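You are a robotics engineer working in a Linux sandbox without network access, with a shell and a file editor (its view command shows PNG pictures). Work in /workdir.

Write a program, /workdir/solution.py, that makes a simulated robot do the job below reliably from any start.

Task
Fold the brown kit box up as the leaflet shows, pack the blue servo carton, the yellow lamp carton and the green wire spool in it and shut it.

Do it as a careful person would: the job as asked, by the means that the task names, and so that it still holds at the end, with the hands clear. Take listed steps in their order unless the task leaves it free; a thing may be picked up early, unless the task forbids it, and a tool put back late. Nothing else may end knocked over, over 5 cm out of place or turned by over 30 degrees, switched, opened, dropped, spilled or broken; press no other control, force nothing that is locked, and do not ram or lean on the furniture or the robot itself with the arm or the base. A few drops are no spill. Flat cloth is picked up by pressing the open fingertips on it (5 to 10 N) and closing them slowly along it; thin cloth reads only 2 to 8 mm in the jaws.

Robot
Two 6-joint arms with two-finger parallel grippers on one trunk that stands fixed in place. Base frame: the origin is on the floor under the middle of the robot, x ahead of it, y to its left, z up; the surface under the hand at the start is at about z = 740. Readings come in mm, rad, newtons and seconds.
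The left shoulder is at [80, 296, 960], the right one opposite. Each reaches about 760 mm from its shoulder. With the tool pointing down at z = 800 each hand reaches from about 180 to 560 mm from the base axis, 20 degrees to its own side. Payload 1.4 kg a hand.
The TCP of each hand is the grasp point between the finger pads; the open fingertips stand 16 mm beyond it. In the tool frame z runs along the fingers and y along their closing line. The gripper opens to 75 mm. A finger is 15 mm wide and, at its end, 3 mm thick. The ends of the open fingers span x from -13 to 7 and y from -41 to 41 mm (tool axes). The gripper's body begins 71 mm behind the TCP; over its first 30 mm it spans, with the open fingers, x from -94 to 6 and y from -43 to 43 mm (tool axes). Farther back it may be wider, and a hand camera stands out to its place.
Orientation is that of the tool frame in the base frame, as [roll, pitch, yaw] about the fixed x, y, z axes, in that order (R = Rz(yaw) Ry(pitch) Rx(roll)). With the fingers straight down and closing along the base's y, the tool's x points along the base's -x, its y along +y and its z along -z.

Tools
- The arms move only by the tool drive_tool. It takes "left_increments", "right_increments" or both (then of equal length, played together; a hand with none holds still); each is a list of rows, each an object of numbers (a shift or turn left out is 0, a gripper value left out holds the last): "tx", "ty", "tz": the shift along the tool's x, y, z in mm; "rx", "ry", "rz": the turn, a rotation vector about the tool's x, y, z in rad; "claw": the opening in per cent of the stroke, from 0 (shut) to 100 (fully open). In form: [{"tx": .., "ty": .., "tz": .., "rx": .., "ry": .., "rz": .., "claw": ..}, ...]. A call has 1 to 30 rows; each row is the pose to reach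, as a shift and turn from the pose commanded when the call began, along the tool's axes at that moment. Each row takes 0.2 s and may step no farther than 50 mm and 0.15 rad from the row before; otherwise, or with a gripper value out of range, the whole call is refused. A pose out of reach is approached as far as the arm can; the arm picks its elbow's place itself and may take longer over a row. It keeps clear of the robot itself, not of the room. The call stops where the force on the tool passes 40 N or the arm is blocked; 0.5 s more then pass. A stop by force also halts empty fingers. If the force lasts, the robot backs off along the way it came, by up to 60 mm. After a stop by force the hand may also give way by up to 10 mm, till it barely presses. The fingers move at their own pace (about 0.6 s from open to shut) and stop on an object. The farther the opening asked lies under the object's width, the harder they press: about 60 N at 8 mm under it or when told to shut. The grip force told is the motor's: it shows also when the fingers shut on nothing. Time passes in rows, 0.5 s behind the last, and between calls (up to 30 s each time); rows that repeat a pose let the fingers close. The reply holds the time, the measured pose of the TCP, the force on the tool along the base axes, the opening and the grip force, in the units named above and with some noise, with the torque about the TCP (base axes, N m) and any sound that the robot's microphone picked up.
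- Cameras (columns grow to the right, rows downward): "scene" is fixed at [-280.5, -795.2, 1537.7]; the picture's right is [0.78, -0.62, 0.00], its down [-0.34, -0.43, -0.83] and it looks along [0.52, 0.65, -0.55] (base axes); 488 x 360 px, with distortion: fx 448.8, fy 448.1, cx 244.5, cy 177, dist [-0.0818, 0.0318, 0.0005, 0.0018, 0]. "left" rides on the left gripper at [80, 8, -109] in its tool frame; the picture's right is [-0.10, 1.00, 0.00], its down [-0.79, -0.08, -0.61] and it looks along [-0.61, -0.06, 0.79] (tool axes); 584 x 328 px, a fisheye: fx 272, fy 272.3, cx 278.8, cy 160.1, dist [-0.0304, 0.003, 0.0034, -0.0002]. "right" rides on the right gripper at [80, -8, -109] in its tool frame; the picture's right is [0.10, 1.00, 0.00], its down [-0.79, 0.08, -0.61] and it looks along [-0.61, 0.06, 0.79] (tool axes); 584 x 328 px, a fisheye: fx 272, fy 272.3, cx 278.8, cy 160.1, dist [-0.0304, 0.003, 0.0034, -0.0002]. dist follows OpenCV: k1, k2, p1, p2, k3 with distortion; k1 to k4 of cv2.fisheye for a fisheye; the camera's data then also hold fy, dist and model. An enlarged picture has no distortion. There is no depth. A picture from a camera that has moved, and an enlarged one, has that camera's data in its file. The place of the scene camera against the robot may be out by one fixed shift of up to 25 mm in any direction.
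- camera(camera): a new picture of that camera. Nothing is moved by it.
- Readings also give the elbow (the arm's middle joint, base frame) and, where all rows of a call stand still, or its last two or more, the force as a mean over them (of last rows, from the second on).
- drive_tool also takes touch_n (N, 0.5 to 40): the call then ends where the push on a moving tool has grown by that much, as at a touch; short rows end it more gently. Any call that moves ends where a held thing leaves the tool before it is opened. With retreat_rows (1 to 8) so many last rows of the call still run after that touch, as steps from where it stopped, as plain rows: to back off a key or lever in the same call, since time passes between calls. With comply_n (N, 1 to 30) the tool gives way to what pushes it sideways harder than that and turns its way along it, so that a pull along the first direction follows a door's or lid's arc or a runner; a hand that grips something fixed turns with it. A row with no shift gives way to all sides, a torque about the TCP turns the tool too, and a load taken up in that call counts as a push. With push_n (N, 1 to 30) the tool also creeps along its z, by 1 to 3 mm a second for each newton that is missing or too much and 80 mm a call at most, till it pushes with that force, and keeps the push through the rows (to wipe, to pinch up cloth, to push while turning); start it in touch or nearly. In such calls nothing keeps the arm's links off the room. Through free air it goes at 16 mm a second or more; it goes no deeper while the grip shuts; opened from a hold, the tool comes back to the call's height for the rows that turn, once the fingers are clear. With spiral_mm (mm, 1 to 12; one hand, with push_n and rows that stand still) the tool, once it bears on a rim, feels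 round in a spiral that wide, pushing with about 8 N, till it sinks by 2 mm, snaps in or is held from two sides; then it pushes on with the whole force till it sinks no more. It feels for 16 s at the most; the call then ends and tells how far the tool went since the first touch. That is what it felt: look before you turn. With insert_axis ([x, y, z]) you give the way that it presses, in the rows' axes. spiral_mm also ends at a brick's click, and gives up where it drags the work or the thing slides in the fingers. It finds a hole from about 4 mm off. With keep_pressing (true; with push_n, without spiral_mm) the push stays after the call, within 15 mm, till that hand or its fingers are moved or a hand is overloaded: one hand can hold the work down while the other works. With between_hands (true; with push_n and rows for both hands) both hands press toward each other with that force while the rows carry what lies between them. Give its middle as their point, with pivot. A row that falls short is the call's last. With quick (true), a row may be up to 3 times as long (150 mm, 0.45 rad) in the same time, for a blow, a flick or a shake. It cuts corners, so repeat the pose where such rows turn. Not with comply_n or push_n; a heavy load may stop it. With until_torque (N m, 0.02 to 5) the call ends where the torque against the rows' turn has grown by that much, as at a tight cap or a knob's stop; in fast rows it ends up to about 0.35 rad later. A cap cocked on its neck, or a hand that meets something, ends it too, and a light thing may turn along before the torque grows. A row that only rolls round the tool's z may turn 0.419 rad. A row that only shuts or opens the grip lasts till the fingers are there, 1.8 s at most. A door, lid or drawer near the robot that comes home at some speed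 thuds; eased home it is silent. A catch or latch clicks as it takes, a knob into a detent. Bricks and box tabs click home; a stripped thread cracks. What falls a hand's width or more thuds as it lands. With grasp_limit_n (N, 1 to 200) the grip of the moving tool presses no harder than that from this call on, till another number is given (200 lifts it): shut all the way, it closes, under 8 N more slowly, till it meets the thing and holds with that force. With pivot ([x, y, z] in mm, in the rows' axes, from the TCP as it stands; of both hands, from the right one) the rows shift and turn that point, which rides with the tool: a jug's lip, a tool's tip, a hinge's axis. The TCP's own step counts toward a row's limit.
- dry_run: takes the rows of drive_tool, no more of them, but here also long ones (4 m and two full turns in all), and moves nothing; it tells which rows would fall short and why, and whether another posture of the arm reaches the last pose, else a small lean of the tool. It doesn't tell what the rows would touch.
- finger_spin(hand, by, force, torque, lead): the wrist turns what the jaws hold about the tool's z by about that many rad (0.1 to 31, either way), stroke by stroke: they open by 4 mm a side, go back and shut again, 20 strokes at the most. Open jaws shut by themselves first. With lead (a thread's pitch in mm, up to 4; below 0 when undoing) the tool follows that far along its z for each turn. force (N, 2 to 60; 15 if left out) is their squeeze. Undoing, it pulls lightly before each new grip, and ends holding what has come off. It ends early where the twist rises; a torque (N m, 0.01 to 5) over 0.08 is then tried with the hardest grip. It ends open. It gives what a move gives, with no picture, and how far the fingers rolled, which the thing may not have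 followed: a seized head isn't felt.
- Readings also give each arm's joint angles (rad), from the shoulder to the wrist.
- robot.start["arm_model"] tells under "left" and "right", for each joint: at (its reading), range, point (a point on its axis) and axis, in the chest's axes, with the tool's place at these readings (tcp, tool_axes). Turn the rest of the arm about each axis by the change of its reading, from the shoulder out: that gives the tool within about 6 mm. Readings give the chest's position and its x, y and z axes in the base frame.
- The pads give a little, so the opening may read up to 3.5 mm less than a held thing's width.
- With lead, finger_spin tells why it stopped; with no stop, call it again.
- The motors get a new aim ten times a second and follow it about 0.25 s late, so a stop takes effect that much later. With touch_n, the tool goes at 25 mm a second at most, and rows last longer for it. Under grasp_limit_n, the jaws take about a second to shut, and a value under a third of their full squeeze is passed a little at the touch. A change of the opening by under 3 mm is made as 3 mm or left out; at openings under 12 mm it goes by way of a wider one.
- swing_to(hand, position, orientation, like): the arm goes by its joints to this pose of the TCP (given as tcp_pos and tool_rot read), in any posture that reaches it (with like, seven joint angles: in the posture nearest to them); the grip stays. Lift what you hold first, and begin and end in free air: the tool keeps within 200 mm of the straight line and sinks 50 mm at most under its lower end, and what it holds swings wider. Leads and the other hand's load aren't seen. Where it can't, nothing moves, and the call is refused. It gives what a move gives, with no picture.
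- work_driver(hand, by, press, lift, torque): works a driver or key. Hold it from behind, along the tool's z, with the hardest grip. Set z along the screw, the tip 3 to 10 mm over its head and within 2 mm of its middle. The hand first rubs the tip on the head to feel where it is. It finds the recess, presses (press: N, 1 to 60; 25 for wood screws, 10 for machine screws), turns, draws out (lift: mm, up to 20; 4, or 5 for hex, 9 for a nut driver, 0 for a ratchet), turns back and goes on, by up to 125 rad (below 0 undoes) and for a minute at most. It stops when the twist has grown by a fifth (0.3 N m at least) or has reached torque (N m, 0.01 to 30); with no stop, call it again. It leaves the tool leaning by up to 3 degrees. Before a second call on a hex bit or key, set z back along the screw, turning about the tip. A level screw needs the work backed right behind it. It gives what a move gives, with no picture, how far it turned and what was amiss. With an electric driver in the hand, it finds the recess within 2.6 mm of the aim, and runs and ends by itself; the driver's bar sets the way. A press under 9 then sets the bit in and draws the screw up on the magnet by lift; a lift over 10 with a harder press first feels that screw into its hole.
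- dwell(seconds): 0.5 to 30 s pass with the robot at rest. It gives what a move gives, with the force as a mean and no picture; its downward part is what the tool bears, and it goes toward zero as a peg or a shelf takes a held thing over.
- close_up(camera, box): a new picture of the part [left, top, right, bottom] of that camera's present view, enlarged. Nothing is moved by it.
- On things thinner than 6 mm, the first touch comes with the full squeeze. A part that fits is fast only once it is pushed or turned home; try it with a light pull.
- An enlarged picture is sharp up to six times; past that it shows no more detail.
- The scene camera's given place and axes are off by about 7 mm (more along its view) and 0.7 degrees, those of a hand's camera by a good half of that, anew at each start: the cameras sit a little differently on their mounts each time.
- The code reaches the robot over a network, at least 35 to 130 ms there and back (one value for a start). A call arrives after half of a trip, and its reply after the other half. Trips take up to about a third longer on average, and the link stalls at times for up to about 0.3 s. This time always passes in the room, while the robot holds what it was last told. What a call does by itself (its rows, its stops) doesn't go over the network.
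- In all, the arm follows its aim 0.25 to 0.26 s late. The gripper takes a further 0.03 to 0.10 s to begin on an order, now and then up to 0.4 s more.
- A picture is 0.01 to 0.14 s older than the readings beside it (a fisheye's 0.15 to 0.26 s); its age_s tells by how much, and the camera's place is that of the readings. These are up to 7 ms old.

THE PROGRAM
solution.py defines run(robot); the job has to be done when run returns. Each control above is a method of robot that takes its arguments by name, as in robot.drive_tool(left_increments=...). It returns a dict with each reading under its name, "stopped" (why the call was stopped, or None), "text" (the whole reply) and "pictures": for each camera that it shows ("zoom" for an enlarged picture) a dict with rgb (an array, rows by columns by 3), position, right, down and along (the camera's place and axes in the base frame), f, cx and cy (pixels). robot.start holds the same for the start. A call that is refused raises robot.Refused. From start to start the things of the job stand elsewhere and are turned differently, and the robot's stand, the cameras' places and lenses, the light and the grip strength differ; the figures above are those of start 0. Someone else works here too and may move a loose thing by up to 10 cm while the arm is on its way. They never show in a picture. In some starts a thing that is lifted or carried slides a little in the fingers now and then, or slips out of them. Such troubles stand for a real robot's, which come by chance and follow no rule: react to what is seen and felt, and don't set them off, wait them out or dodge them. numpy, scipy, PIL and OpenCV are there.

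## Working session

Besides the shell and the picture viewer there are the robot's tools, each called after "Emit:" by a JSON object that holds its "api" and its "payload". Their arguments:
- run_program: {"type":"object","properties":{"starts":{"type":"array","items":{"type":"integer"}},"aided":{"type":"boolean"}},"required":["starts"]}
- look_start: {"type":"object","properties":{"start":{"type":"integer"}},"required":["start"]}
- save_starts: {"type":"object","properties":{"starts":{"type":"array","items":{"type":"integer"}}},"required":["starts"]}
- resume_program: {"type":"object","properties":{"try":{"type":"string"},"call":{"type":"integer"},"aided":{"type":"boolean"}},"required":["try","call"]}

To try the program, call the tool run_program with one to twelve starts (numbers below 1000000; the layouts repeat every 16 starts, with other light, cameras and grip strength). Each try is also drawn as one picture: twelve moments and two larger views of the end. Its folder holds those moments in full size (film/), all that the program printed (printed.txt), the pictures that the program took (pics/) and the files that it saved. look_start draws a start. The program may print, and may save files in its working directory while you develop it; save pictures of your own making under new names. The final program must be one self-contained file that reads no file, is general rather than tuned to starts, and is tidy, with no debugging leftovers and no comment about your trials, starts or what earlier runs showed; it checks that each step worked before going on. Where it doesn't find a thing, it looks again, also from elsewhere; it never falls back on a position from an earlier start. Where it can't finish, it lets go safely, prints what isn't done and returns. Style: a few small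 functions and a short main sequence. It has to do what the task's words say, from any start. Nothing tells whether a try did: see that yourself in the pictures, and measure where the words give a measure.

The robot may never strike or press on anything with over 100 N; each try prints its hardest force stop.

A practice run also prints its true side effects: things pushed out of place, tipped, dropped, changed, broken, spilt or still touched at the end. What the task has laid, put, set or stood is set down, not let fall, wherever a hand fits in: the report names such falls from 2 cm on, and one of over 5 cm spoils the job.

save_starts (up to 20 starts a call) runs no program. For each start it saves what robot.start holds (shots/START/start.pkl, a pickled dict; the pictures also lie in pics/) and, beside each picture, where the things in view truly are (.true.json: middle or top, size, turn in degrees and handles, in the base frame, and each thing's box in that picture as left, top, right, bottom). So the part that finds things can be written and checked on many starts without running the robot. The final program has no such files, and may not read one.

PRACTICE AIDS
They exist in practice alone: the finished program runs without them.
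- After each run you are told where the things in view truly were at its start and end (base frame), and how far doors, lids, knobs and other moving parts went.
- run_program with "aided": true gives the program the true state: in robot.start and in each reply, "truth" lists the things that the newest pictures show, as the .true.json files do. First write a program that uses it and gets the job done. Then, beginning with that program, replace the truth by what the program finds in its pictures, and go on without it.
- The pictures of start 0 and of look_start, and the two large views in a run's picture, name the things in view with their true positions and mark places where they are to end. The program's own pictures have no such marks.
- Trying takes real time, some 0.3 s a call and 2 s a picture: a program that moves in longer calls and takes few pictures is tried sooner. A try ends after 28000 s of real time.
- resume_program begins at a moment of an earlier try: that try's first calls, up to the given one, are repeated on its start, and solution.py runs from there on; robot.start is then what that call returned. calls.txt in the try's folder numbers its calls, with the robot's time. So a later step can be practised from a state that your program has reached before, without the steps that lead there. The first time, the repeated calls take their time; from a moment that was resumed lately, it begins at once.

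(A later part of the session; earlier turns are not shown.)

Emit:
{"api": "run_program", "payload": {"starts": [2,5,8,10,16,20,22,29,30,31,14,13], "aided": true}}

```text
start 2: the program ran to its end; ended at 1662 s after 787 calls; force stops 0; side effects: none; picture: runs/072_start2/film.png
truly, at the start (base frame, mm): brown kit box middle [414.0, -106.0, 741.0], turned -162.0 degrees; blue servo carton middle [397.0, 198.0, 751.0], turned -97.0 degrees; brown kit box inside top [414.0, -108.0, 743.0], turned -162.0 degrees; yellow lamp carton middle [583.0, 174.0, 750.0], turned 151.0 degrees; green wire spool middle [484.0, 276.0, 751.0], turned 77.0 degrees; brown kit box right front ear middle [271.0, -38.0, 741.0], turned to -0.0 degrees (shut 90.0, open 0.0); brown kit box right side middle [303.0, -141.0, 741.0], turned to 0.0 degrees (shut 90.0, open 0.0); brown kit box front wall middle [382.0, -5.0, 741.0], turned to -0.0 degrees (shut 90.0, open 0.0); brown kit box wall top middle [374.0, 21.0, 741.0], turned to -0.0 degrees (shut 90.0, open 0.0); brown kit box inner wall middle [366.0, 47.0, 741.0], turned to 0.0 degrees (shut 90.0, open 0.0); brown kit box right back ear middle [335.0, -241.0, 741.0], turned to 0.0 degrees (shut 90.0, open 0.0); brown kit box back wall middle [446.0, -207.0, 741.0], turned to -0.0 degrees (shut 90.0, open 0.0); brown kit box left front ear middle [492.0, 31.0, 741.0], turned to -0.0 degrees (shut 90.0, open 0.0); brown kit box left side middle [524.0, -71.0, 741.0], turned to 0.0 degrees (shut 90.0, open 0.0); brown kit box right lid wing middle [376.0, -338.0, 741.0], turned to 0.0 degrees (shut 90.0, open 0.0); brown kit box left back ear middle [556.0, -172.0, 741.0], turned to 0.0 degrees (shut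 90.0, open 0.0)
truly, at the end (base frame, mm): brown kit box middle [410.0, -21.0, 741.0], turned 175.0 degrees; brown kit box inside top [409.0, -23.0, 743.0], turned 175.0 degrees; brown kit box back wall middle [402.0, -104.0, 766.0], turned to 87.4 degrees (shut 90.0, open 0.0); brown kit box wall top middle [417.0, 57.0, 790.0], turned to 81.8 degrees (shut 90.0, open 0.0); brown kit box left back ear middle [467.0, -106.0, 766.0], turned to 89.6 degrees (shut 90.0, open 0.0); brown kit box front wall middle [417.0, 60.0, 766.0], turned to 89.5 degrees (shut 90.0, open 0.0); brown kit box inner wall middle [417.0, 53.0, 767.0], turned to 97.2 degrees (shut 90.0, open 0.0); brown kit box lid flap middle [416.0, 49.0, 768.0], turned to 86.3 degrees (shut 90.0, open 0.0)
truly, parts that move: brown kit box right front ear turns from 90 (shut) to 0 (open) degrees: -0 at the start, -75.5 to 162.2 on the way, 89.6 at the end; brown kit box right side turns from 90 (shut) to 0 (open) degrees: 0 at the start, 0 to 159.9 on the way, 89.3 at the end; brown kit box front wall turns from 90 (shut) to 0 (open) degrees: -0 at the start, -0.2 to 90.7 on the way, 89.5 at the end; brown kit box wall top turns from 90 (shut) to 0 (open) degrees: -0 at the start, -0 to 94.9 on the way, 81.8 at the end; brown kit box inner wall turns from 90 (shut) to 0 (open) degrees: 0 at the start, -1.4 to 108.7 on the way, 97.2 at the end; brown kit box right back ear turns from 90 (shut) to 0 (open) degrees: 0 at the start, -75.5 to 160.8 on the way, 89.4 at the end; brown kit box back wall turns from 90 (shut) to 0 (open) degrees: -0 at the start, -0.4 to 90.6 on the way, 87.4 at the end; brown kit box left front ear turns from 90 (shut) to 0 (open) degrees: -0 at the start, -74.6 to 158.5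 on the way, 89.6 at the end

start 5: the program ran to its end; ended at 1751 s after 838 calls; force stops 1, the hardest at 40 N; side effects: none; picture: runs/072_start5/film.png
truly, at the start (base frame, mm): brown kit box middle [356.0, -89.0, 741.0], turned 171.0 degrees; blue servo carton middle [328.0, 202.0, 751.0], turned 138.0 degrees; brown kit box inside top [355.0, -91.0, 743.0], turned 171.0 degrees; yellow lamp carton middle [437.0, 217.0, 750.0], turned 152.0 degrees; green wire spool middle [551.0, 123.0, 751.0], turned -78.0 degrees; brown kit box back wall middle [338.0, -194.0, 741.0], turned to -0.0 degrees (shut 90.0, open 0.0); brown kit box right side middle [241.0, -70.0, 741.0], turned to 0.0 degrees (shut 90.0, open 0.0); brown kit box right back ear middle [224.0, -174.0, 741.0], turned to 0.0 degrees (shut 90.0, open 0.0); brown kit box inner wall middle [382.0, 69.0, 741.0], turned to 0.0 degrees (shut 90.0, open 0.0); brown kit box wall top middle [377.0, 42.0, 741.0], turned to -0.0 degrees (shut 90.0, open 0.0); brown kit box front wall middle [373.0, 15.0, 741.0], turned to -0.0 degrees (shut 90.0, open 0.0); brown kit box left side middle [470.0, -108.0, 741.0], turned to 0.0 degrees (shut 90.0, open 0.0); brown kit box left back ear middle [452.0, -212.0, 741.0], turned to 0.0 degrees (shut 90.0, open 0.0); brown kit box lid middle [322.0, -293.0, 741.0], turned to 0.0 degrees (shut 90.0, open 0.0); brown kit box right front ear middle [259.0, 36.0, 741.0], turned to -0.0 degrees (shut 90.0, open 0.0); brown kit box right lid wing middle [217.0, -279.0, 741.0], turned to 0.0 degrees (shut 90.0, open 0.0)
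truly, at the end (base frame, mm): brown kit box middle [413.0, -16.0, 741.0], turned 174.0 degrees; blue servo carton middle [449.0, -39.0, 754.0], turned 16.0 degrees; brown kit box inside top [413.0, -17.0, 743.0], turned 174.0 degrees; yellow lamp carton middle [370.0, -43.0, 753.0], turned 109.0 degrees; green wire spool middle [402.0, 17.0, 754.0], turned -138.0 degrees; brown kit box right back ear middle [340.0, -87.0, 766.0], turned to 89.5 degrees (shut 90.0, open 0.0); brown kit box back wall middle [404.0, -98.0, 766.0], turned to 87.5 degrees (shut 90.0, open 0.0); brown kit box right front ear middle [359.0, 69.0, 766.0], turned to 89.6 degrees (shut 90.0, open 0.0); brown kit box wall top middle [421.0, 63.0, 789.0], turned to 91.1 degrees (shut 90.0, open 0.0); brown kit box left back ear middle [469.0, -101.0, 766.0], turned to 89.4 degrees (shut 90.0, open 0.0); brown kit box front wall middle [422.0, 66.0, 766.0], turned to 89.4 degrees (shut 90.0, open 0.0); brown kit box inner wall middle [421.0, 59.0, 766.0], turned to 88.0 degrees (shut 90.0, open 0.0)
truly, parts that move: brown kit box back wall turns from 90 (shut) to 0 (open) degrees: -0 at the start, -0.2 to 90.7 on the way, 87.5 at the end; brown kit box right side turns from 90 (shut) to 0 (open) degrees: 0 at the start, 0 to 160.1 on the way, 89.5 at the end; brown kit box right back ear turns from 90 (shut) to 0 (open) degrees: 0 at the start, -76 to 163.3 on the way, 89.5 at the end; brown kit box inner wall turns from 90 (shut) to 0 (open) degrees: 0 at the start, -1.5 to 109.8 on the way, 88 at the end; brown kit box wall top turns from 90 (shut) to 0 (open) degrees: -0 at the start, -0.1 to 98.4 on the way, 91.1 at the end; brown kit box front wall turns from 90 (shut) to 0 (open) degrees: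 -0 at the start, -0.1 to 90.6 on the way, 89.4 at the end; brown kit box left side turns from 90 (shut) to 0 (open) degrees: 0 at the start, 0 to 160.2 on the way, 89.5 at the end; brown kit box left back ear turns from 90 (shut) to 0 (open) degrees: 0 at the start, -76.2 to 154.9 on the way, 89.4 at the end

start 8: the program ran to its end; ended at 1834 s after 802 calls; force stops 0; side effects: none; picture: runs/072_start8/film.png
truly, at the start (base frame, mm): brown kit box middle [351.0, -79.0, 741.0], turned 173.0 degrees; blue servo carton middle [587.0, 241.0, 751.0], turned -69.0 degrees; brown kit box inside top [351.0, -81.0, 743.0], turned 173.0 degrees; yellow lamp carton middle [341.0, 196.0, 750.0], turned 100.0 degrees; green wire spool middle [387.0, 321.0, 751.0], turned 171.0 degrees; brown kit box right side middle [236.0, -66.0, 741.0], turned to 0.0 degrees (shut 90.0, open 0.0); brown kit box right front ear middle [249.0, 41.0, 741.0], turned to -0.0 degrees (shut 90.0, open 0.0); brown kit box right back ear middle [224.0, -170.0, 741.0], turned to 0.0 degrees (shut 90.0, open 0.0); brown kit box front wall middle [363.0, 26.0, 741.0], turned to -0.0 degrees (shut 90.0, open 0.0); brown kit box inner wall middle [369.0, 80.0, 741.0], turned to 0.0 degrees (shut 90.0, open 0.0); brown kit box wall top middle [366.0, 53.0, 741.0], turned to -0.0 degrees (shut 90.0, open 0.0); brown kit box back wall middle [339.0, -184.0, 741.0], turned to -0.0 degrees (shut 90.0, open 0.0); brown kit box left side middle [466.0, -93.0, 741.0], turned to 0.0 degrees (shut 90.0, open 0.0); brown kit box left front ear middle [478.0, 14.0, 741.0], turned to -0.0 degrees (shut 90.0, open 0.0); brown kit box right lid wing middle [222.0, -275.0, 741.0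], turned to 0.0 degrees (shut 90.0, open 0.0); brown kit box left back ear middle [453.0, -197.0, 741.0], turned to 0.0 degrees (shut 90.0, open 0.0)
truly, at the end (base frame, mm): brown kit box middle [401.0, 85.0, 741.0], turned 28.0 degrees; blue servo carton middle [633.0, 432.0, 751.0], turned -10.0 degrees; brown kit box inside top [400.0, 87.0, 743.0], turned 28.0 degrees; yellow lamp carton middle [508.0, 440.0, 750.0], turned 131.0 degrees; green wire spool middle [351.0, 450.0, 751.0], turned 174.0 degrees; brown kit box right lid wing middle [410.0, 254.0, 852.0], turned to 87.3 degrees (shut 90.0, open 0.0); brown kit box right back ear middle [421.0, 184.0, 765.0], turned to 92.1 degrees (shut 90.0, open 0.0); brown kit box lid middle [326.0, 225.0, 839.0], turned to 13.7 degrees (shut 90.0, open 0.0); brown kit box wall top middle [438.0, 16.0, 790.0], turned to 89.2 degrees (shut 90.0, open 0.0); brown kit box left front ear middle [382.0, -13.0, 766.0], turned to 89.6 degrees (shut 90.0, open 0.0); brown kit box left side middle [320.0, 42.0, 766.0], turned to 89.3 degrees (shut 90.0, open 0.0); brown kit box right side middle [481.0, 128.0, 766.0], turned to 90.5 degrees (shut 90.0, open 0.0); brown kit box inner wall middle [436.0, 20.0, 766.0], turned to 89.9 degrees (shut 90.0, open 0.0); brown kit box lid flap middle [306.0, 262.0, 923.0], turned to 28.4 degrees (shut 90.0, open 0.0); brown kit box front wall middle [439.0, 13.0, 766.0], turned to 89.4 degrees (shut 90.0, open 0.0); brown kit box back wall middle [354.0, 173.0, 758.0], turned to 43.7 degrees (shut 90.0, open 0.0)
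truly, parts that move: brown kit box right side turns from 90 (shut) to 0 (open) degrees: 0 at the start, 0 to 159 on the way, 90.5 at the end; brown kit box right front ear turns from 90 (shut) to 0 (open) degrees: -0 at the start, -72.2 to 157 on the way, 89.6 at the end; brown kit box right back ear turns from 90 (shut) to 0 (open) degrees: 0 at the start, -72.2 to 158.7 on the way, 92.1 at the end; brown kit box front wall turns from 90 (shut) to 0 (open) degrees: -0 at the start, -0.2 to 90.6 on the way, 89.4 at the end; brown kit box inner wall turns from 90 (shut) to 0 (open) degrees: 0 at the start, -0.1 to 109.9 on the way, 89.9 at the end; brown kit box wall top turns from 90 (shut) to 0 (open) degrees: -0 at the start, -0 to 98.6 on the way, 89.2 at the end; brown kit box back wall turns from 90 (shut) to 0 (open) degrees: -0 at the start, -0.2 to 90.6 on the way, 43.7 at the end; brown kit box left side turns from 90 (shut) to 0 (open) degrees: 0 at the start, 0 to 160.4 on the way, 89.3 at the end

start 10: the program ran to its end; ended at 1670 s after 817 calls; force stops 0; side effects: none; picture: runs/072_start10/film.png
truly, at the start (base frame, mm): brown kit box middle [427.0, -77.0, 741.0], turned 147.0 degrees; blue servo carton middle [511.0, 313.0, 751.0], turned -129.0 degrees; brown kit box inside top [426.0, -79.0, 743.0], turned 147.0 degrees; yellow lamp carton middle [604.0, 153.0, 750.0], turned 167.0 degrees; green wire spool middle [429.0, 167.0, 751.0], turned 92.0 degrees; brown kit box right back ear middle [273.0, -102.0, 741.0], turned to 0.0 degrees (shut 90.0, open 0.0); brown kit box right side middle [330.0, -14.0, 741.0], turned to 0.0 degrees (shut 90.0, open 0.0); brown kit box back wall middle [369.0, -166.0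, 741.0], turned to -0.0 degrees (shut 90.0, open 0.0); brown kit box right lid wing middle [224.0, -194.0, 741.0], turned to 0.0 degrees (shut 90.0, open 0.0); brown kit box lid middle [314.0, -250.0, 741.0], turned to 0.0 degrees (shut 90.0, open 0.0); brown kit box right front ear middle [389.0, 76.0, 741.0], turned to -0.0 degrees (shut 90.0, open 0.0); brown kit box front wall middle [485.0, 11.0, 741.0], turned to -0.0 degrees (shut 90.0, open 0.0); brown kit box left back ear middle [466.0, -229.0, 741.0], turned to 0.0 degrees (shut 90.0, open 0.0); brown kit box left side middle [523.0, -141.0, 741.0], turned to 0.0 degrees (shut 90.0, open 0.0); brown kit box wall top middle [500.0, 34.0, 741.0], turned to -0.0 degrees (shut 90.0, open 0.0); brown kit box left lid wing middle [400.0, -310.0, 741.0], turned to 0.0 degrees (shut 90.0, open 0.0)
truly, at the end (base frame, mm): brown kit box middle [394.0, -65.0, 741.0], turned -171.0 degrees; blue servo carton middle [511.0, 313.0, 751.0], turned -129.0 degrees; brown kit box inside top [394.0, -66.0, 743.0], turned -171.0 degrees; yellow lamp carton middle [604.0, 153.0, 750.0], turned 167.0 degrees; green wire spool middle [429.0, 167.0, 751.0], turned 92.0 degrees; brown kit box left front ear middle [448.0, 11.0, 767.0], turned to 114.3 degrees (shut 90.0, open 0.0); brown kit box left back ear middle [471.0, -129.0, 766.0], turned to 94.6 degrees (shut 90.0, open 0.0); brown kit box right back ear middle [341.0, -151.0, 767.0], turned to 92.7 degrees (shut 90.0, open 0.0); brown kit box back wall middle [411.0, -169.0, 742.0], turned to 0.1 degrees (shut 90.0, open 0.0); brown kit box left side middle [485.0, -50.0, 766.0], turned to 87.8 degrees (shut 90.0, open 0.0); brown kit box right side middle [302.0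, -80.0, 766.0], turned to 86.7 degrees (shut 90.0, open 0.0); brown kit box inner wall middle [378.0, 33.0, 748.0], turned to 19.6 degrees (shut 90.0, open 0.0); brown kit box front wall middle [377.0, 40.0, 744.0], turned to 4.8 degrees (shut 90.0, open 0.0); brown kit box wall top middle [374.0, 60.0, 747.0], turned to 154.7 degrees (shut 90.0, open 0.0); brown kit box right front ear middle [318.0, -10.0, 767.0], turned to 114.0 degrees (shut 90.0, open 0.0); brown kit box lid middle [427.0, -268.0, 742.0], turned to -0.1 degrees (shut 90.0, open 0.0)
truly, parts that move: brown kit box right back ear turns from 90 (shut) to 0 (open) degrees: 0 at the start, -76.2 to 159.7 on the way, 92.7 at the end; brown kit box right side turns from 90 (shut) to 0 (open) degrees: 0 at the start, 0 to 160.1 on the way, 86.7 at the end; brown kit box back wall turns from 90 (shut) to 0 (open) degrees: -0 at the start, -0.5 to 0.3 on the way, 0.1 at the end; brown kit box right lid wing turns from 90 (shut) to 0 (open) degrees: 0 at the start, 0 to 0.1 on the way, 0.1 at the end; brown kit box lid turns from 90 (shut) to 0 (open) degrees: 0 at the start, -0.7 to 0 on the way, -0.1 at the end; brown kit box right front ear turns from 90 (shut) to 0 (open) degrees: -0 at the start, -76.2 to 162.6 on the way, 114 at the end; brown kit box front wall turns from 90 (shut) to 0 (open) degrees: -0 at the start, -0.1 to 33.5 on the way, 4.8 at the end; brown kit box left back ear turns from 90 (shut) to 0 (open) degrees: 0 at the start, -76.2 to 159.2 on the way, 94.6 at the end

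start 16: the program ran to its end; ended at 1964 s after 910 calls; force stops 1, the hardest at 40 N; side effects: none; picture: runs/072_start16/film.png
truly, at the start (base frame, mm): brown kit box middle [432.0, -23.0, 741.0], turned 163.0 degrees; blue servo carton middle [386.0, 298.0, 751.0], turned 152.0 degrees; brown kit box inside top [432.0, -25.0, 743.0], turned 163.0 degrees; yellow lamp carton middle [528.0, 266.0, 750.0], turned -165.0 degrees; green wire spool middle [699.0, 191.0, 751.0], turned -28.0 degrees; brown kit box right back ear middle [290.0, -89.0, 741.0], turned to 0.0 degrees (shut 90.0, open 0.0); brown kit box right side middle [322.0, 11.0, 741.0], turned to 0.0 degrees (shut 90.0, open 0.0); brown kit box right lid wing middle [269.0, -192.0, 741.0], turned to 0.0 degrees (shut 90.0, open 0.0); brown kit box right front ear middle [354.0, 114.0, 741.0], turned to -0.0 degrees (shut 90.0, open 0.0); brown kit box back wall middle [400.0, -124.0, 741.0], turned to -0.0 degrees (shut 90.0, open 0.0); brown kit box inner wall middle [480.0, 129.0, 741.0], turned to 0.0 degrees (shut 90.0, open 0.0); brown kit box lid middle [370.0, -220.0, 741.0], turned to 0.0 degrees (shut 90.0, open 0.0); brown kit box wall top middle [472.0, 104.0, 741.0], turned to -0.0 degrees (shut 90.0, open 0.0); brown kit box front wall middle [464.0, 77.0, 741.0], turned to -0.0 degrees (shut 90.0, open 0.0); brown kit box lid flap middle [342.0, -312.0, 741.0], turned to 0.0 degrees (shut 90.0, open 0.0); brown kit box left back ear middle [511.0, -158.0, 741.0], turned to 0.0 degrees (shut 90.0, open 0.0)
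truly, at the end (base frame, mm): brown kit box middle [411.0, -13.0, 741.0], turned 172.0 degrees; brown kit box inside top [411.0, -15.0, 743.0], turned 172.0 degrees; folded orange t-shirt middle [-9.0, 588.0, 771.0], turned 1.0 degrees; brown kit box right back ear middle [337.0, -83.0, 766.0], turned to 89.5 degrees (shut 90.0, open 0.0); folded orange t-shirt middle [-12.0, 580.0, 750.0], turned -1.0 degrees; brown kit box back wall middle [400.0, -95.0, 766.0], turned to 87.4 degrees (shut 90.0, open 0.0); brown kit box wall top middle [422.0, 64.0, 790.0], turned to 88.6 degrees (shut 90.0, open 0.0); brown kit box front wall middle [422.0, 68.0, 766.0], turned to 89.4 degrees (shut 90.0, open 0.0); brown kit box inner wall middle [421.0, 61.0, 766.0], turned to 90.5 degrees (shut 90.0, open 0.0)
truly, parts that move: brown kit box right back ear turns from 90 (shut) to 0 (open) degrees: 0 at the start, -75.1 to 165.3 on the way, 89.5 at the end; brown kit box right side turns from 90 (shut) to 0 (open) degrees: 0 at the start, 0 to 159.8 on the way, 89.3 at the end; brown kit box right lid wing turns from 90 (shut) to 0 (open) degrees: 0 at the start, 0 to 150.1 on the way, 88.1 at the end; brown kit box right front ear turns from 90 (shut) to 0 (open) degrees: -0 at the start, -75.2 to 161.5 on the way, 90.8 at the end; brown kit box back wall turns from 90 (shut) to 0 (open) degrees: -0 at the start, -0.4 to 90.5 on the way, 87.4 at the end; brown kit box inner wall turns from 90 (shut) to 0 (open) degrees: 0 at the start, -0.1 to 110.7 on the way, 90.5 at the end; brown kit box lid turns from 90 (shut) to 0 (open) degrees: 0 at the start, -0.2 to 93.4 on the way, 93.4 at the end; brown kit box wall top turns from 90 (shut) to 0 (open) degrees: -0 at the start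, -0 to 98.4 on the way, 88.6 at the end

start 20: the program ran to its end; ended at 171 s after 95 calls; force stops 0; side effects: none; picture: runs/072_start20/film.png
truly, at the start (base frame, mm): brown kit box middle [353.0, -169.0, 741.0], turned 99.0 degrees; blue servo carton middle [555.0, 88.0, 751.0], turned 178.0 degrees; brown kit box inside top [351.0, -170.0, 743.0], turned 99.0 degrees; yellow lamp carton middle [606.0, -60.0, 750.0], turned -84.0 degrees; green wire spool middle [462.0, 25.0, 751.0], turned 73.0 degrees; brown kit box back wall middle [248.0, -185.0, 741.0], turned to -0.0 degrees (shut 90.0, open 0.0); brown kit box left side middle [370.0, -284.0, 741.0], turned to 0.0 degrees (shut 90.0, open 0.0); brown kit box front wall middle [457.0, -153.0, 741.0], turned to -0.0 degrees (shut 90.0, open 0.0); brown kit box left back ear middle [266.0, -299.0, 741.0], turned to 0.0 degrees (shut 90.0, open 0.0); brown kit box right side middle [335.0, -55.0, 741.0], turned to 0.0 degrees (shut 90.0, open 0.0); brown kit box wall top middle [484.0, -149.0, 741.0], turned to -0.0 degrees (shut 90.0, open 0.0); brown kit box left front ear middle [476.0, -267.0, 741.0], turned to -0.0 degrees (shut 90.0, open 0.0); brown kit box right back ear middle [231.0, -71.0, 741.0], turned to 0.0 degrees (shut 90.0, open 0.0); brown kit box inner wall middle [511.0, -145.0, 741.0], turned to 0.0 degrees (shut 90.0, open 0.0); brown kit box right front ear middle [441.0, -39.0, 741.0], turned to -0.0 degrees (shut 90.0, open 0.0); brown kit box lid middle [149.0, -201.0, 741.0], turned to 0.0 degrees (shut 90.0, open 0.0)
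truly, at the end (base frame, mm): brown kit box middle [353.0, -169.0, 741.0], turned 99.0 degrees; blue servo carton middle [555.0, 88.0, 751.0], turned 178.0 degrees; brown kit box inside top [351.0, -170.0, 743.0], turned 99.0 degrees; yellow lamp carton middle [606.0, -60.0, 750.0], turned -84.0 degrees; green wire spool middle [462.0, 25.0, 751.0], turned 73.0 degrees; brown kit box right front ear middle [441.0, -39.0, 741.0], turned to -0.0 degrees (shut 90.0, open 0.0); brown kit box front wall middle [457.0, -153.0, 741.0], turned to -0.0 degrees (shut 90.0, open 0.0); brown kit box wall top middle [484.0, -149.0, 741.0], turned to -0.0 degrees (shut 90.0, open 0.0); brown kit box inner wall middle [511.0, -145.0, 741.0], turned to 0.0 degrees (shut 90.0, open 0.0); brown kit box left front ear middle [476.0, -267.0, 741.0], turned to -0.0 degrees (shut 90.0, open 0.0); brown kit box right side middle [335.0, -55.0, 741.0], turned to 0.0 degrees (shut 90.0, open 0.0); brown kit box left side middle [370.0, -284.0, 741.0], turned to 0.0 degrees (shut 90.0, open 0.0); box leaflet middle [492.0, -411.0, 873.0], turned -143.0 degrees; brown kit box back wall middle [248.0, -185.0, 741.0], turned to -0.0 degrees (shut 90.0, open 0.0); brown kit box left back ear middle [266.0, -299.0, 741.0], turned to 0.0 degrees (shut 90.0, open 0.0); brown kit box right back ear middle [231.0, -71.0, 741.0], turned to 0.0 degrees (shut 90.0, open 0.0)
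truly, parts that move: brown kit box back wall turns from 90 (shut) to 0 (open) degrees: -0 at the start, -0 to -0 on the way, -0 at the end; brown kit box left side turns from 90 (shut) to 0 (open) degrees: 0 at the start, 0 to 0 on the way, 0 at the end; brown kit box front wall turns from 90 (shut) to 0 (open) degrees: -0 at the start, -0 to -0 on the way, -0 at the end; brown kit box left back ear turns from 90 (shut) to 0 (open) degrees: 0 at the start, 0 to 0 on the way, 0 at the end; brown kit box right side turns from 90 (shut) to 0 (open) degrees: 0 at the start, 0 to 0 on the way, 0 at the end; brown kit box wall top turns from 90 (shut) to 0 (open) degrees: -0 at the start, -0 to -0 on the way, -0 at the end; brown kit box left front ear turns from 90 (shut) to 0 (open) degrees: -0 at the start, -0 to -0 on the way, -0 at the end; brown kit box right back ear turns from 90 (shut) to 0 (open) degrees: 0 at the start, 0 to 0 on the way, 0 at the end

start 22: the program ran to its end; ended at 2006 s after 919 calls; force stops 0; side effects: none; picture: runs/072_start22/film.png
truly, at the start (base frame, mm): brown kit box middle [330.0, 0.0, 741.0], turned 154.0 degrees; blue servo carton middle [562.0, 170.0, 751.0], turned 124.0 degrees; brown kit box inside top [329.0, -1.0, 743.0], turned 154.0 degrees; yellow lamp carton middle [436.0, 298.0, 750.0], turned -97.0 degrees; green wire spool middle [446.0, 217.0, 751.0], turned -89.0 degrees; brown kit box back wall middle [283.0, -95.0, 741.0], turned to -0.0 degrees (shut 90.0, open 0.0); brown kit box right back ear middle [180.0, -43.0, 741.0], turned to 0.0 degrees (shut 90.0, open 0.0); brown kit box right side middle [226.0, 51.0, 741.0], turned to 0.0 degrees (shut 90.0, open 0.0); brown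 kit box inner wall middle [401.0, 144.0, 741.0], turned to 0.0 degrees (shut 90.0, open 0.0); brown kit box right front ear middle [274.0, 148.0, 741.0], turned to -0.0 degrees (shut 90.0, open 0.0); brown kit box lid middle [238.0, -185.0, 741.0], turned to 0.0 degrees (shut 90.0, open 0.0); brown kit box right lid wing middle [143.0, -141.0, 741.0], turned to 0.0 degrees (shut 90.0, open 0.0); brown kit box wall top middle [389.0, 119.0, 741.0], turned to -0.0 degrees (shut 90.0, open 0.0); brown kit box left back ear middle [387.0, -145.0, 741.0], turned to 0.0 degrees (shut 90.0, open 0.0); brown kit box left side middle [434.0, -51.0, 741.0], turned to 0.0 degrees (shut 90.0, open 0.0); brown kit box front wall middle [377.0, 95.0, 741.0], turned to -0.0 degrees (shut 90.0, open 0.0)
truly, at the end (base frame, mm): brown kit box middle [403.0, -15.0, 741.0], turned 171.0 degrees; brown kit box inside top [403.0, -17.0, 743.0], turned 171.0 degrees; green wire spool middle [406.0, 15.0, 754.0], turned -72.0 degrees; brown kit box back wall middle [391.0, -97.0, 766.0], turned to 87.4 degrees (shut 90.0, open 0.0); brown kit box right front ear middle [354.0, 72.0, 766.0], turned to 89.6 degrees (shut 90.0, open 0.0); brown kit box wall top middle [415.0, 62.0, 790.0], turned to 89.0 degrees (shut 90.0, open 0.0); brown kit box front wall middle [416.0, 66.0, 766.0], turned to 89.4 degrees (shut 90.0, open 0.0); brown kit box inner wall middle [415.0, 59.0, 766.0], turned to 90.1 degrees (shut 90.0, open 0.0)
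truly, parts that move: brown kit box back wall turns from 90 (shut) to 0 (open) degrees: -0 at the start, -0.7 to 90.6 on the way, 87.4 at the end; brown kit box right back ear turns from 90 (shut) to 0 (open) degrees: 0 at the start, -75.7 to 154.8 on the way, 89.4 at the end; brown kit box right side turns from 90 (shut) to 0 (open) degrees: 0 at the start, 0 to 160 on the way, 89.4 at the end; brown kit box inner wall turns from 90 (shut) to 0 (open) degrees: 0 at the start, 0 to 110.4 on the way, 90.1 at the end; brown kit box right front ear turns from 90 (shut) to 0 (open) degrees: -0 at the start, -75.7 to 161.8 on the way, 89.6 at the end; brown kit box lid turns from 90 (shut) to 0 (open) degrees: 0 at the start, -0.2 to 94 on the way, 94 at the end; brown kit box right lid wing turns from 90 (shut) to 0 (open) degrees: 0 at the start, 0 to 150.7 on the way, 88.1 at the end; brown kit box wall top turns from 90 (shut) to 0 (open) degrees: -0 at the start, -0 to 98.7 on the way, 89 at the end

start 29: the program ran to its end; ended at 2061 s after 994 calls; force stops 2, the hardest at 40 N; side effects: none; picture: runs/072_start29/film.png
truly, at the start (base frame, mm): brown kit box middle [274.0, -165.0, 741.0], turned 140.0 degrees; blue servo carton middle [517.0, -147.0, 751.0], turned -57.0 degrees; brown kit box inside top [273.0, -166.0, 743.0], turned 140.0 degrees; yellow lamp carton middle [533.0, 35.0, 750.0], turned 95.0 degrees; green wire spool middle [473.0, -219.0, 751.0], turned -54.0 degrees; brown kit box right front ear middle [254.0, -8.0, 741.0], turned to -0.0 degrees (shut 90.0, open 0.0); brown kit box left side middle [363.0, -239.0, 741.0], turned to 0.0 degrees (shut 90.0, open 0.0); brown kit box left back ear middle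 [295.0, -320.0, 741.0], turned to 0.0 degrees (shut 90.0, open 0.0); brown kit box back wall middle [206.0, -246.0, 741.0], turned to -0.0 degrees (shut 90.0, open 0.0); brown kit box inner wall middle [377.0, -42.0, 741.0], turned to 0.0 degrees (shut 90.0, open 0.0); brown kit box wall top middle [360.0, -63.0, 741.0], turned to -0.0 degrees (shut 90.0, open 0.0); brown kit box front wall middle [342.0, -84.0, 741.0], turned to -0.0 degrees (shut 90.0, open 0.0); brown kit box right side middle [185.0, -90.0, 741.0], turned to 0.0 degrees (shut 90.0, open 0.0); brown kit box left front ear middle [432.0, -157.0, 741.0], turned to -0.0 degrees (shut 90.0, open 0.0); box leaflet middle [350.0, -481.0, 873.0], turned -144.0 degrees; brown kit box left lid wing middle [220.0, -393.0, 741.0], turned to 0.0 degrees (shut 90.0, open 0.0)
truly, at the end (base frame, mm): brown kit box middle [400.0, -15.0, 741.0], turned 172.0 degrees; brown kit box inside top [399.0, -17.0, 743.0], turned 172.0 degrees; box leaflet middle [350.0, -482.0, 873.0], turned -144.0 degrees; folded orange t-shirt middle [339.0, 564.0, 771.0], turned -44.0 degrees; folded orange t-shirt middle [330.0, 560.0, 750.0], turned -46.0 degrees; brown kit box back wall middle [388.0, -97.0, 766.0], turned to 87.4 degrees (shut 90.0, open 0.0); brown kit box right front ear middle [349.0, 71.0, 766.0], turned to 89.6 degrees (shut 90.0, open 0.0); brown kit box wall top middle [411.0, 63.0, 790.0], turned to 88.3 degrees (shut 90.0, open 0.0); brown kit box front wall middle [411.0, 66.0, 766.0], turned to 89.4 degrees (shut 90.0, open 0.0); brown kit box inner wall middle [410.0, 59.0, 766.0], turned to 90.9 degrees (shut 90.0, open 0.0); brown kit box lid flap middle [409.0, 54.0, 766.0], turned to 85.7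 degrees (shut 90.0, open 0.0)
truly, parts that move: brown kit box right front ear turns from 90 (shut) to 0 (open) degrees: -0 at the start, -75 to 161.8 on the way, 89.6 at the end; brown kit box left side turns from 90 (shut) to 0 (open) degrees: 0 at the start, 0 to 159.6 on the way, 89.4 at the end; brown kit box left back ear turns from 90 (shut) to 0 (open) degrees: 0 at the start, -74.5 to 164.7 on the way, 89.5 at the end; brown kit box back wall turns from 90 (shut) to 0 (open) degrees: -0 at the start, -0.4 to 90.7 on the way, 87.4 at the end; brown kit box inner wall turns from 90 (shut) to 0 (open) degrees: 0 at the start, -1.5 to 110.8 on the way, 90.9 at the end; brown kit box wall top turns from 90 (shut) to 0 (open) degrees: -0 at the start, -0.1 to 98.8 on the way, 88.3 at the end; brown kit box front wall turns from 90 (shut) to 0 (open) degrees: -0 at the start, -0.1 to 90.7 on the way, 89.4 at the end; brown kit box right side turns from 90 (shut) to 0 (open) degrees: 0 at the start, 0 to 159.8 on the way, 89.6 at the end

start 30: the program ran to its end; ended at 615 s after 287 calls; force stops 0; side effects: none; picture: runs/072_start30/film.png
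truly, at the start (base frame, mm): brown kit box middle [446.0, 89.0, 741.0], turned 163.0 degrees; blue servo carton middle [598.0, 291.0, 751.0], turned 156.0 degrees; brown kit box inside top [445.0, 87.0, 743.0], turned 163.0 degrees; yellow lamp carton middle [733.0, 261.0, 750.0], turned 98.0 degrees; green wire spool middle [669.0, 389.0, 751.0], turned 15.0 degrees; brown kit box right back ear middle [304.0, 23.0, 741.0], turned to 0.0 degrees (shut 90.0, open 0.0); brown kit box right lid wing middle [282.0, -79.0, 741.0], turned to 0.0 degrees (shut 90.0, open 0.0); brown kit box right side middle [335.0, 124.0, 741.0], turned to -0.0 degrees (shut 90.0, open 0.0); brown kit box back wall middle [414.0, -12.0, 741.0], turned to -0.0 degrees (shut 90.0, open 0.0); brown kit box right front ear middle [368.0, 226.0, 741.0], turned to -0.0 degrees (shut 90.0, open 0.0); brown kit box lid middle [384.0, -108.0, 741.0], turned to -0.0 degrees (shut 90.0, open 0.0); brown kit box inner wall middle [494.0, 241.0, 741.0], turned to 0.0 degrees (shut 90.0, open 0.0); brown kit box wall top middle [486.0, 216.0, 741.0], turned to -0.0 degrees (shut 90.0, open 0.0); brown kit box lid flap middle [355.0, -200.0, 741.0], turned to 0.0 degrees (shut 90.0, open 0.0); brown kit box front wall middle [478.0, 190.0, 741.0], turned to -0.0 degrees (shut 90.0, open 0.0); brown kit box left lid wing middle [483.0, -143.0, 741.0], turned to 0.0 degrees (shut 90.0, open 0.0)
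truly, at the end (base frame, mm): brown kit box middle [420.0, 67.0, 741.0], turned 158.0 degrees; blue servo carton middle [556.0, 442.0, 751.0], turned 146.0 degrees; brown kit box inside top [420.0, 66.0, 743.0], turned 158.0 degrees; yellow lamp carton middle [733.0, 261.0, 750.0], turned 98.0 degrees; green wire spool middle [669.0, 389.0, 751.0], turned 15.0 degrees; brown kit box left back ear middle [488.0, -74.0, 742.0], turned to 0.7 degrees (shut 90.0, open 0.0); brown kit box left side middle [528.0, 24.0, 742.0], turned to 0.1 degrees (shut 90.0, open 0.0); brown kit box back wall middle [381.0, -31.0, 742.0], turned to 0.0 degrees (shut 90.0, open 0.0); brown kit box left lid wing middle [439.0, -167.0, 742.0], turned to 0.1 degrees (shut 90.0, open 0.0); brown kit box left front ear middle [568.0, 123.0, 742.0], turned to 0.3 degrees (shut 90.0, open 0.0); brown kit box lid middle [343.0, -124.0, 742.0], turned to -0.0 degrees (shut 90.0, open 0.0); brown kit box front wall middle [460.0, 165.0, 742.0], turned to 0.2 degrees (shut 90.0, open 0.0); brown kit box right back ear middle [274.0, 13.0, 742.0], turned to 0.2 degrees (shut 90.0, open 0.0); brown kit box wall top middle [470.0, 190.0, 742.0], turned to -0.0 degrees (shut 90.0, open 0.0); brown kit box right side middle [313.0, 111.0, 742.0], turned to 0.3 degrees (shut 90.0, open 0.0); brown kit box inner wall middle [480.0, 215.0, 742.0], turned to -0.0 degrees (shut 90.0, open 0.0)
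truly, parts that move: brown kit box right back ear turns from 90 (shut) to 0 (open) degrees: 0 at the start, 0 to 0.2 on the way, 0.2 at the end; brown kit box right lid wing turns from 90 (shut) to 0 (open) degrees: 0 at the start, 0 to 0 on the way, -0 at the end; brown kit box right side turns from 90 (shut) to 0 (open) degrees: -0 at the start, -0 to 0.4 on the way, 0.3 at the end; brown kit box back wall turns from 90 (shut) to 0 (open) degrees: -0 at the start, -0 to 0.2 on the way, 0 at the end; brown kit box right front ear turns from 90 (shut) to 0 (open) degrees: -0 at the start, -0 to 0.3 on the way, 0.2 at the end; brown kit box lid turns from 90 (shut) to 0 (open) degrees: -0 at the start, -0.2 to -0 on the way, -0 at the end; brown kit box inner wall turns from 90 (shut) to 0 (open) degrees: 0 at the start, 0 to 0 on the way, -0 at the end; brown kit box wall top turns from 90 (shut) to 0 (open) degrees: -0 at the start, -0 to -0 on the way, -0 at the end

start 31: the program ran to its end; ended at 1434 s after 687 calls; force stops 0; side effects: none; picture: runs/072_start31/film.png
truly, at the start (base frame, mm): brown kit box middle [453.0, 22.0, 741.0], turned 148.0 degrees; blue servo carton middle [695.0, 236.0, 751.0], turned 115.0 degrees; brown kit box inside top [452.0, 21.0, 743.0], turned 148.0 degrees; yellow lamp carton middle [394.0, 254.0, 750.0], turned -171.0 degrees; green wire spool middle [523.0, 308.0, 751.0], turned -109.0 degrees; brown kit box right back ear middle [300.0, -5.0, 741.0], turned to 0.0 degrees (shut 90.0, open 0.0); brown kit box right lid wing middle [253.0, -99.0, 741.0], turned to 0.0 degrees (shut 90.0, open 0.0); brown kit box back wall middle [397.0, -67.0, 741.0], turned to -0.0 degrees (shut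 90.0, open 0.0); brown kit box right side middle [355.0, 84.0, 741.0], turned to 0.0 degrees (shut 90.0, open 0.0); brown kit box lid middle [344.0, -152.0, 741.0], turned to 0.0 degrees (shut 90.0, open 0.0); brown kit box right front ear middle [413.0, 175.0, 741.0], turned to -0.0 degrees (shut 90.0, open 0.0); brown kit box lid flap middle [292.0, -234.0, 741.0], turned to 0.0 degrees (shut 90.0, open 0.0); brown kit box left back ear middle [495.0, -128.0, 741.0], turned to 0.0 degrees (shut 90.0, open 0.0); brown kit box left lid wing middle [431.0, -211.0, 741.0], turned to 0.0 degrees (shut 90.0, open 0.0); brown kit box front wall middle [510.0, 112.0, 741.0], turned to -0.0 degrees (shut 90.0, open 0.0); brown kit box left side middle [551.0, -39.0, 741.0], turned to 0.0 degrees (shut 90.0, open 0.0)
truly, at the end (base frame, mm): brown kit box middle [410.0, -18.0, 741.0], turned 175.0 degrees; brown kit box inside top [409.0, -20.0, 743.0], turned 175.0 degrees; brown kit box right back ear middle [338.0, -91.0, 766.0], turned to 89.5 degrees (shut 90.0, open 0.0); brown kit box back wall middle [403.0, -101.0, 766.0], turned to 87.4 degrees (shut 90.0, open 0.0); folded orange t-shirt middle [-9.0, 638.0, 771.0], turned 1.0 degrees; brown kit box wall top middle [416.0, 60.0, 790.0], turned to 89.9 degrees (shut 90.0, open 0.0); brown kit box front wall middle [416.0, 63.0, 766.0], turned to 89.4 degrees (shut 90.0, open 0.0); brown kit box inner wall middle [416.0, 56.0, 766.0], turned to 89.2 degrees (shut 90.0, open 0.0)
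truly, parts that move: brown kit box right back ear turns from 90 (shut) to 0 (open) degrees: 0 at the start, -74.5 to 166.7 on the way, 89.5 at the end; brown kit box right lid wing turns from 90 (shut) to 0 (open) degrees: 0 at the start, 0 to 152.7 on the way, 89.2 at the end; brown kit box back wall turns from 90 (shut) to 0 (open) degrees: -0 at the start, -0.9 to 90.5 on the way, 87.4 at the end; brown kit box right side turns from 90 (shut) to 0 (open) degrees: 0 at the start, 0 to 159.6 on the way, 89.4 at the end; brown kit box lid turns from 90 (shut) to 0 (open) degrees: 0 at the start, -0.2 to 94 on the way, 94 at the end; brown kit box right front ear turns from 90 (shut) to 0 (open) degrees: -0 at the start, -74.5 to 160.9 on the way, 89.6 at the end; brown kit box lid flap turns from 90 (shut) to 0 (open) degrees: 0 at the start, 0 to 106.2 on the way, 85.7 at the end; brown kit box left back ear turns from 90 (shut) to 0 (open) degrees: 0 at the start, -70 to 158.6 on the way, 89.4 at the end

start 14: the program ran to its end; ended at 2262 s after 1040 calls; force stops 1, the hardest at 40 N; side effects: none; picture: runs/072_start14/film.png
truly, at the start (base frame, mm): brown kit box middle [446.0, 89.0, 741.0], turned 163.0 degrees; blue servo carton middle [598.0, 291.0, 751.0], turned 156.0 degrees; brown kit box inside top [445.0, 87.0, 743.0], turned 163.0 degrees; yellow lamp carton middle [733.0, 261.0, 750.0], turned 98.0 degrees; green wire spool middle [669.0, 389.0, 751.0], turned 15.0 degrees; brown kit box right back ear middle [304.0, 23.0, 741.0], turned to 0.0 degrees (shut 90.0, open 0.0); brown kit box right lid wing middle [282.0, -79.0, 741.0], turned to 0.0 degrees (shut 90.0, open 0.0); brown kit box right front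 ear middle [368.0, 226.0, 741.0], turned to -0.0 degrees (shut 90.0, open 0.0); brown kit box right side middle [335.0, 124.0, 741.0], turned to -0.0 degrees (shut 90.0, open 0.0); brown kit box back wall middle [414.0, -12.0, 741.0], turned to -0.0 degrees (shut 90.0, open 0.0); brown kit box lid middle [384.0, -108.0, 741.0], turned to -0.0 degrees (shut 90.0, open 0.0); brown kit box inner wall middle [494.0, 241.0, 741.0], turned to 0.0 degrees (shut 90.0, open 0.0); brown kit box wall top middle [486.0, 216.0, 741.0], turned to -0.0 degrees (shut 90.0, open 0.0); brown kit box front wall middle [478.0, 190.0, 741.0], turned to -0.0 degrees (shut 90.0, open 0.0); brown kit box lid flap middle [355.0, -200.0, 741.0], turned to 0.0 degrees (shut 90.0, open 0.0); brown kit box left lid wing middle [483.0, -143.0, 741.0], turned to 0.0 degrees (shut 90.0, open 0.0)
truly, at the end (base frame, mm): brown kit box middle [427.0, -75.0, 741.0], turned 95.0 degrees; blue servo carton middle [404.0, -118.0, 754.0], turned 128.0 degrees; brown kit box inside top [425.0, -75.0, 743.0], turned 95.0 degrees; yellow lamp carton middle [796.0, 274.0, 750.0], turned 111.0 degrees; brown kit box right lid wing middle [286.0, 0.0, 853.0], turned to 88.1 degrees (shut 90.0, open 0.0); brown kit box right back ear middle [345.0, -18.0, 766.0], turned to 94.9 degrees (shut 90.0, open 0.0); brown kit box lid middle [279.0, -89.0, 843.0], turned to 25.5 degrees (shut 90.0, open 0.0); brown kit box right side middle [418.0, 16.0, 766.0], turned to 89.2 degrees (shut 90.0, open 0.0); brown kit box back wall middle [328.0, -85.0, 757.0], turned to 40.9 degrees (shut 90.0, open 0.0); brown kit box lid flap middle [260.0, -91.0, 929.0], turned to 58.0 degrees (shut 90.0, open 0.0); brown kit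 box left back ear middle [356.0, -147.0, 766.0], turned to 91.0 degrees (shut 90.0, open 0.0); brown kit box left lid wing middle [303.0, -174.0, 853.0], turned to 89.7 degrees (shut 90.0, open 0.0); brown kit box wall top middle [505.0, -68.0, 790.0], turned to 89.0 degrees (shut 90.0, open 0.0); brown kit box right front ear middle [499.0, -6.0, 766.0], turned to 89.6 degrees (shut 90.0, open 0.0); brown kit box inner wall middle [501.0, -68.0, 766.0], turned to 90.2 degrees (shut 90.0, open 0.0); brown kit box front wall middle [508.0, -68.0, 766.0], turned to 89.4 degrees (shut 90.0, open 0.0)
truly, parts that move: brown kit box right back ear turns from 90 (shut) to 0 (open) degrees: 0 at the start, -75.4 to 163.5 on the way, 94.9 at the end; brown kit box right lid wing turns from 90 (shut) to 0 (open) degrees: 0 at the start, 0 to 149.9 on the way, 88.1 at the end; brown kit box right front ear turns from 90 (shut) to 0 (open) degrees: -0 at the start, -75.5 to 163.8 on the way, 89.6 at the end; brown kit box right side turns from 90 (shut) to 0 (open) degrees: -0 at the start, -0 to 159.9 on the way, 89.2 at the end; brown kit box back wall turns from 90 (shut) to 0 (open) degrees: -0 at the start, -0.7 to 89.6 on the way, 40.9 at the end; brown kit box lid turns from 90 (shut) to 0 (open) degrees: -0 at the start, -0.2 to 53.7 on the way, 25.5 at the end; brown kit box inner wall turns from 90 (shut) to 0 (open) degrees: 0 at the start, -1.2 to 110.6 on the way, 90.2 at the end; brown kit box wall top turns from 90 (shut) to 0 (open) degrees: -0 at the start, -0 to 98.5 on the way, 89 at the end

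start 13: the program ran to its end; ended at 2377 s after 1108 calls; force stops 2, the hardest at 40 N; side effects: none; picture: runs/072_start13/film.png
truly, at the start (base frame, mm): brown kit box middle [274.0, -165.0, 741.0], turned 140.0 degrees; blue servo carton middle [517.0, -147.0, 751.0], turned -57.0 degrees; brown kit box inside top [273.0, -166.0, 743.0], turned 140.0 degrees; yellow lamp carton middle [533.0, 35.0, 750.0], turned 95.0 degrees; green wire spool middle [473.0, -219.0, 751.0], turned -54.0 degrees; brown kit box left side middle [363.0, -239.0, 741.0], turned to 0.0 degrees (shut 90.0, open 0.0); box leaflet middle [350.0, -481.0, 873.0], turned -144.0 degrees; brown kit box left back ear middle [295.0, -320.0, 741.0], turned to 0.0 degrees (shut 90.0, open 0.0); brown kit box right front ear middle [254.0, -8.0, 741.0], turned to -0.0 degrees (shut 90.0, open 0.0); brown kit box left front ear middle [432.0, -157.0, 741.0], turned to -0.0 degrees (shut 90.0, open 0.0); brown kit box wall top middle [359.0, -63.0, 741.0], turned to -0.0 degrees (shut 90.0, open 0.0); brown kit box front wall middle [342.0, -84.0, 741.0], turned to -0.0 degrees (shut 90.0, open 0.0); brown kit box inner wall middle [377.0, -42.0, 741.0], turned to 0.0 degrees (shut 90.0, open 0.0); brown kit box right side middle [185.0, -91.0, 741.0], turned to 0.0 degrees (shut 90.0, open 0.0); brown kit box back wall middle [206.0, -246.0, 741.0], turned to -0.0 degrees (shut 90.0, open 0.0); brown kit box left lid wing middle [220.0, -393.0, 741.0], turned to 0.0 degrees (shut 90.0, open 0.0)
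truly, at the end (base frame, mm): brown kit box middle [410.0, -6.0, 741.0], turned 173.0 degrees; brown kit box inside top [410.0, -8.0, 743.0], turned 173.0 degrees; box leaflet middle [350.0, -481.0, 873.0], turned -144.0 degrees; brown kit box right front ear middle [358.0, 80.0, 766.0], turned to 89.6 degrees (shut 90.0, open 0.0); brown kit box back wall middle [399.0, -88.0, 766.0], turned to 87.5 degrees (shut 90.0, open 0.0); brown kit box wall top middle [420.0, 72.0, 790.0], turned to 90.0 degrees (shut 90.0, open 0.0); brown kit box front wall middle [421.0, 75.0, 766.0], turned to 89.4 degrees (shut 90.0, open 0.0); brown kit box inner wall middle [420.0, 68.0, 766.0], turned to 89.1 degrees (shut 90.0, open 0.0); brown kit box lid flap middle [419.0, 64.0, 765.0], turned to 85.5 degrees (shut 90.0, open 0.0)
truly, parts that move: brown kit box left side turns from 90 (shut) to 0 (open) degrees: 0 at the start, 0 to 160.1 on the way, 89.5 at the end; brown kit box left back ear turns from 90 (shut) to 0 (open) degrees: 0 at the start, -75.8 to 157.2 on the way, 89.6 at the end; brown kit box right front ear turns from 90 (shut) to 0 (open) degrees: -0 at the start, -77 to 159.6 on the way, 89.6 at the end; brown kit box left front ear turns from 90 (shut) to 0 (open) degrees: -0 at the start, -75.9 to 162.1 on the way, 89.6 at the end; brown kit box wall top turns from 90 (shut) to 0 (open) degrees: -0 at the start, -0 to 98.5 on the way, 90 at the end; brown kit box front wall turns from 90 (shut) to 0 (open) degrees: -0 at the start, -0.1 to 92.5 on the way, 89.4 at the end; brown kit box inner wall turns from 90 (shut) to 0 (open) degrees: 0 at the start, -0.8 to 109.7 on the way, 89.1 at the end; brown kit box right side turns from 90 (shut) to 0 (open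) degrees: 0 at the start, 0 to 160.4 on the way, 89.5 at the end
```

```bash
cd /workdir; cat > dev/sm.sh <<'E'
#!/bin/sh
r=$1; shift
for n in "$@"; do echo "== $n: $(grep -E "^(MARK|TROUBLE|DONE|TRANSFER)" /workdir/runs/${r}_start$n/dev.txt | awk '/^MARK/{printf "%s@%d ",$2,$3; next} /^TRANSFER/{printf "T%s%s ",substr($2,1,1),$5; next} /^DONE/{printf "DONE "; next} {printf "[%s] ",substr($0,9,40)}')"; done
E
chmod +x dev/sm.sh; dev/sm.sh 072 2 5 8 10 16 20 22 29 30 31 14 13
```

```text
== 2: surveyed@102 sides@418 pried@866 front@1006 raised@1134 wings@1445 Tb-1.75 Ty-1.44 Tg0.69 packed@1598 DONE end@1661 
== 5: surveyed@98 Tg0.74 sides@507 pried@1021 front@1112 raised@1245 wings@1544 Tb-1.86 Ty-0.26 Tg0.67 packed@1688 DONE end@1750 
== 8: surveyed@97 Ty0.73 Tg0.92 Tb-0.27 [the work is out of reach] [the work is out of reach] [the work is out of reach] sides@743 pried@1305 front@1410 raised@1562 Tb0.07 Ty0.45 [the work is out of reach] [the work is out of reach] [the work is out of reach] [the work is out of reach] [the work is out of reach] [folding the left lid wing] end@1834 
== 10: surveyed@106 sides@352 pried@805 pried@978 pried@1312 pried@1404 pried@1490 pried@1595 [locking the front wall] end@1670 
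== 16: surveyed@102 sides@525 pried@982 front@1121 [lifting the lid flap] raised@1454 wings@1762 Tb-1.38 Tb-1.88 Ty-0.35 Tg-0.98 packed@1902 DONE end@1963 
== 20: [the blue servo carton is nowhere to be s] end@171 
== 22: surveyed@101 Tb0.3 [the blue servo carton could not be carri] Tb0.37 Tg0.97 Ty-0.18 [the work is out of reach] Ty-0.24 [the work is out of reach] sides@709 pried@1238 front@1365 raised@1522 wings@1793 Tb-0.98 Ty-0.29 Tg0.76 packed@1941 DONE end@2005 
== 29: surveyed@92 Tb-0.75 sides@492 Tg-1.5 Ty-1.3 pried@1002 pried@1158 front@1265 raised@1558 wings@1829 Tb-1.37 Ty-0.53 Tg-1.34 Tg-1.17 packed@1972 DONE end@2061 
== 30: surveyed@103 Tb-0.0 [the work is out of reach] [the work is out of reach] [the work is out of reach] [the work is out of reach] [the work is out of reach] [folding the left side] end@615 
== 31: surveyed@100 sides@364 pried@700 front@836 raised@933 wings@1237 Tb-2.62 Tb-2.73 Ty-0.08 Tg0.96 packed@1373 DONE end@1434 
== 14: surveyed@101 Tb0.08 [the work is out of reach] [the work is out of reach] [the work is out of reach] [the work is out of reach] [the work is out of reach] [the work is out of reach] sides@662 pried@1102 pried@1197 front@1297 [lifting the lid flap] raised@1578 wings@1895 Tb-0.93 Ty-4.52 Ty-4.42 Ty-4.49 Ty-5.46 Ty-inf Ty-inf Tg-0.1 Ty-inf Ty-inf Ty-inf Ty-inf Ty-inf Ty-inf Ty-inf Ty-inf Ty-inf Ty-inf Ty-inf Ty-inf Ty-inf Ty-inf [packing the yellow lamp carton] end@2261 
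== 13: surveyed@92 Tb-0.65 Ty-0.52 Tg-0.83 [the green wire spool could not be carrie] [the box cannot be made out] Tg-0.81 Ty-1.75 Tb-1.04 [the work is out of reach] [the box cannot be made out] sides@781 pried@1231 pried@1419 front@1566 Ty-2.41 Tg-0.14 Tb-1.35 [the work is out of reach] raised@1923 wings@2169 Tb-1.13 Ty-2.13 Tg-1.55 packed@2304 DONE end@2377 
```

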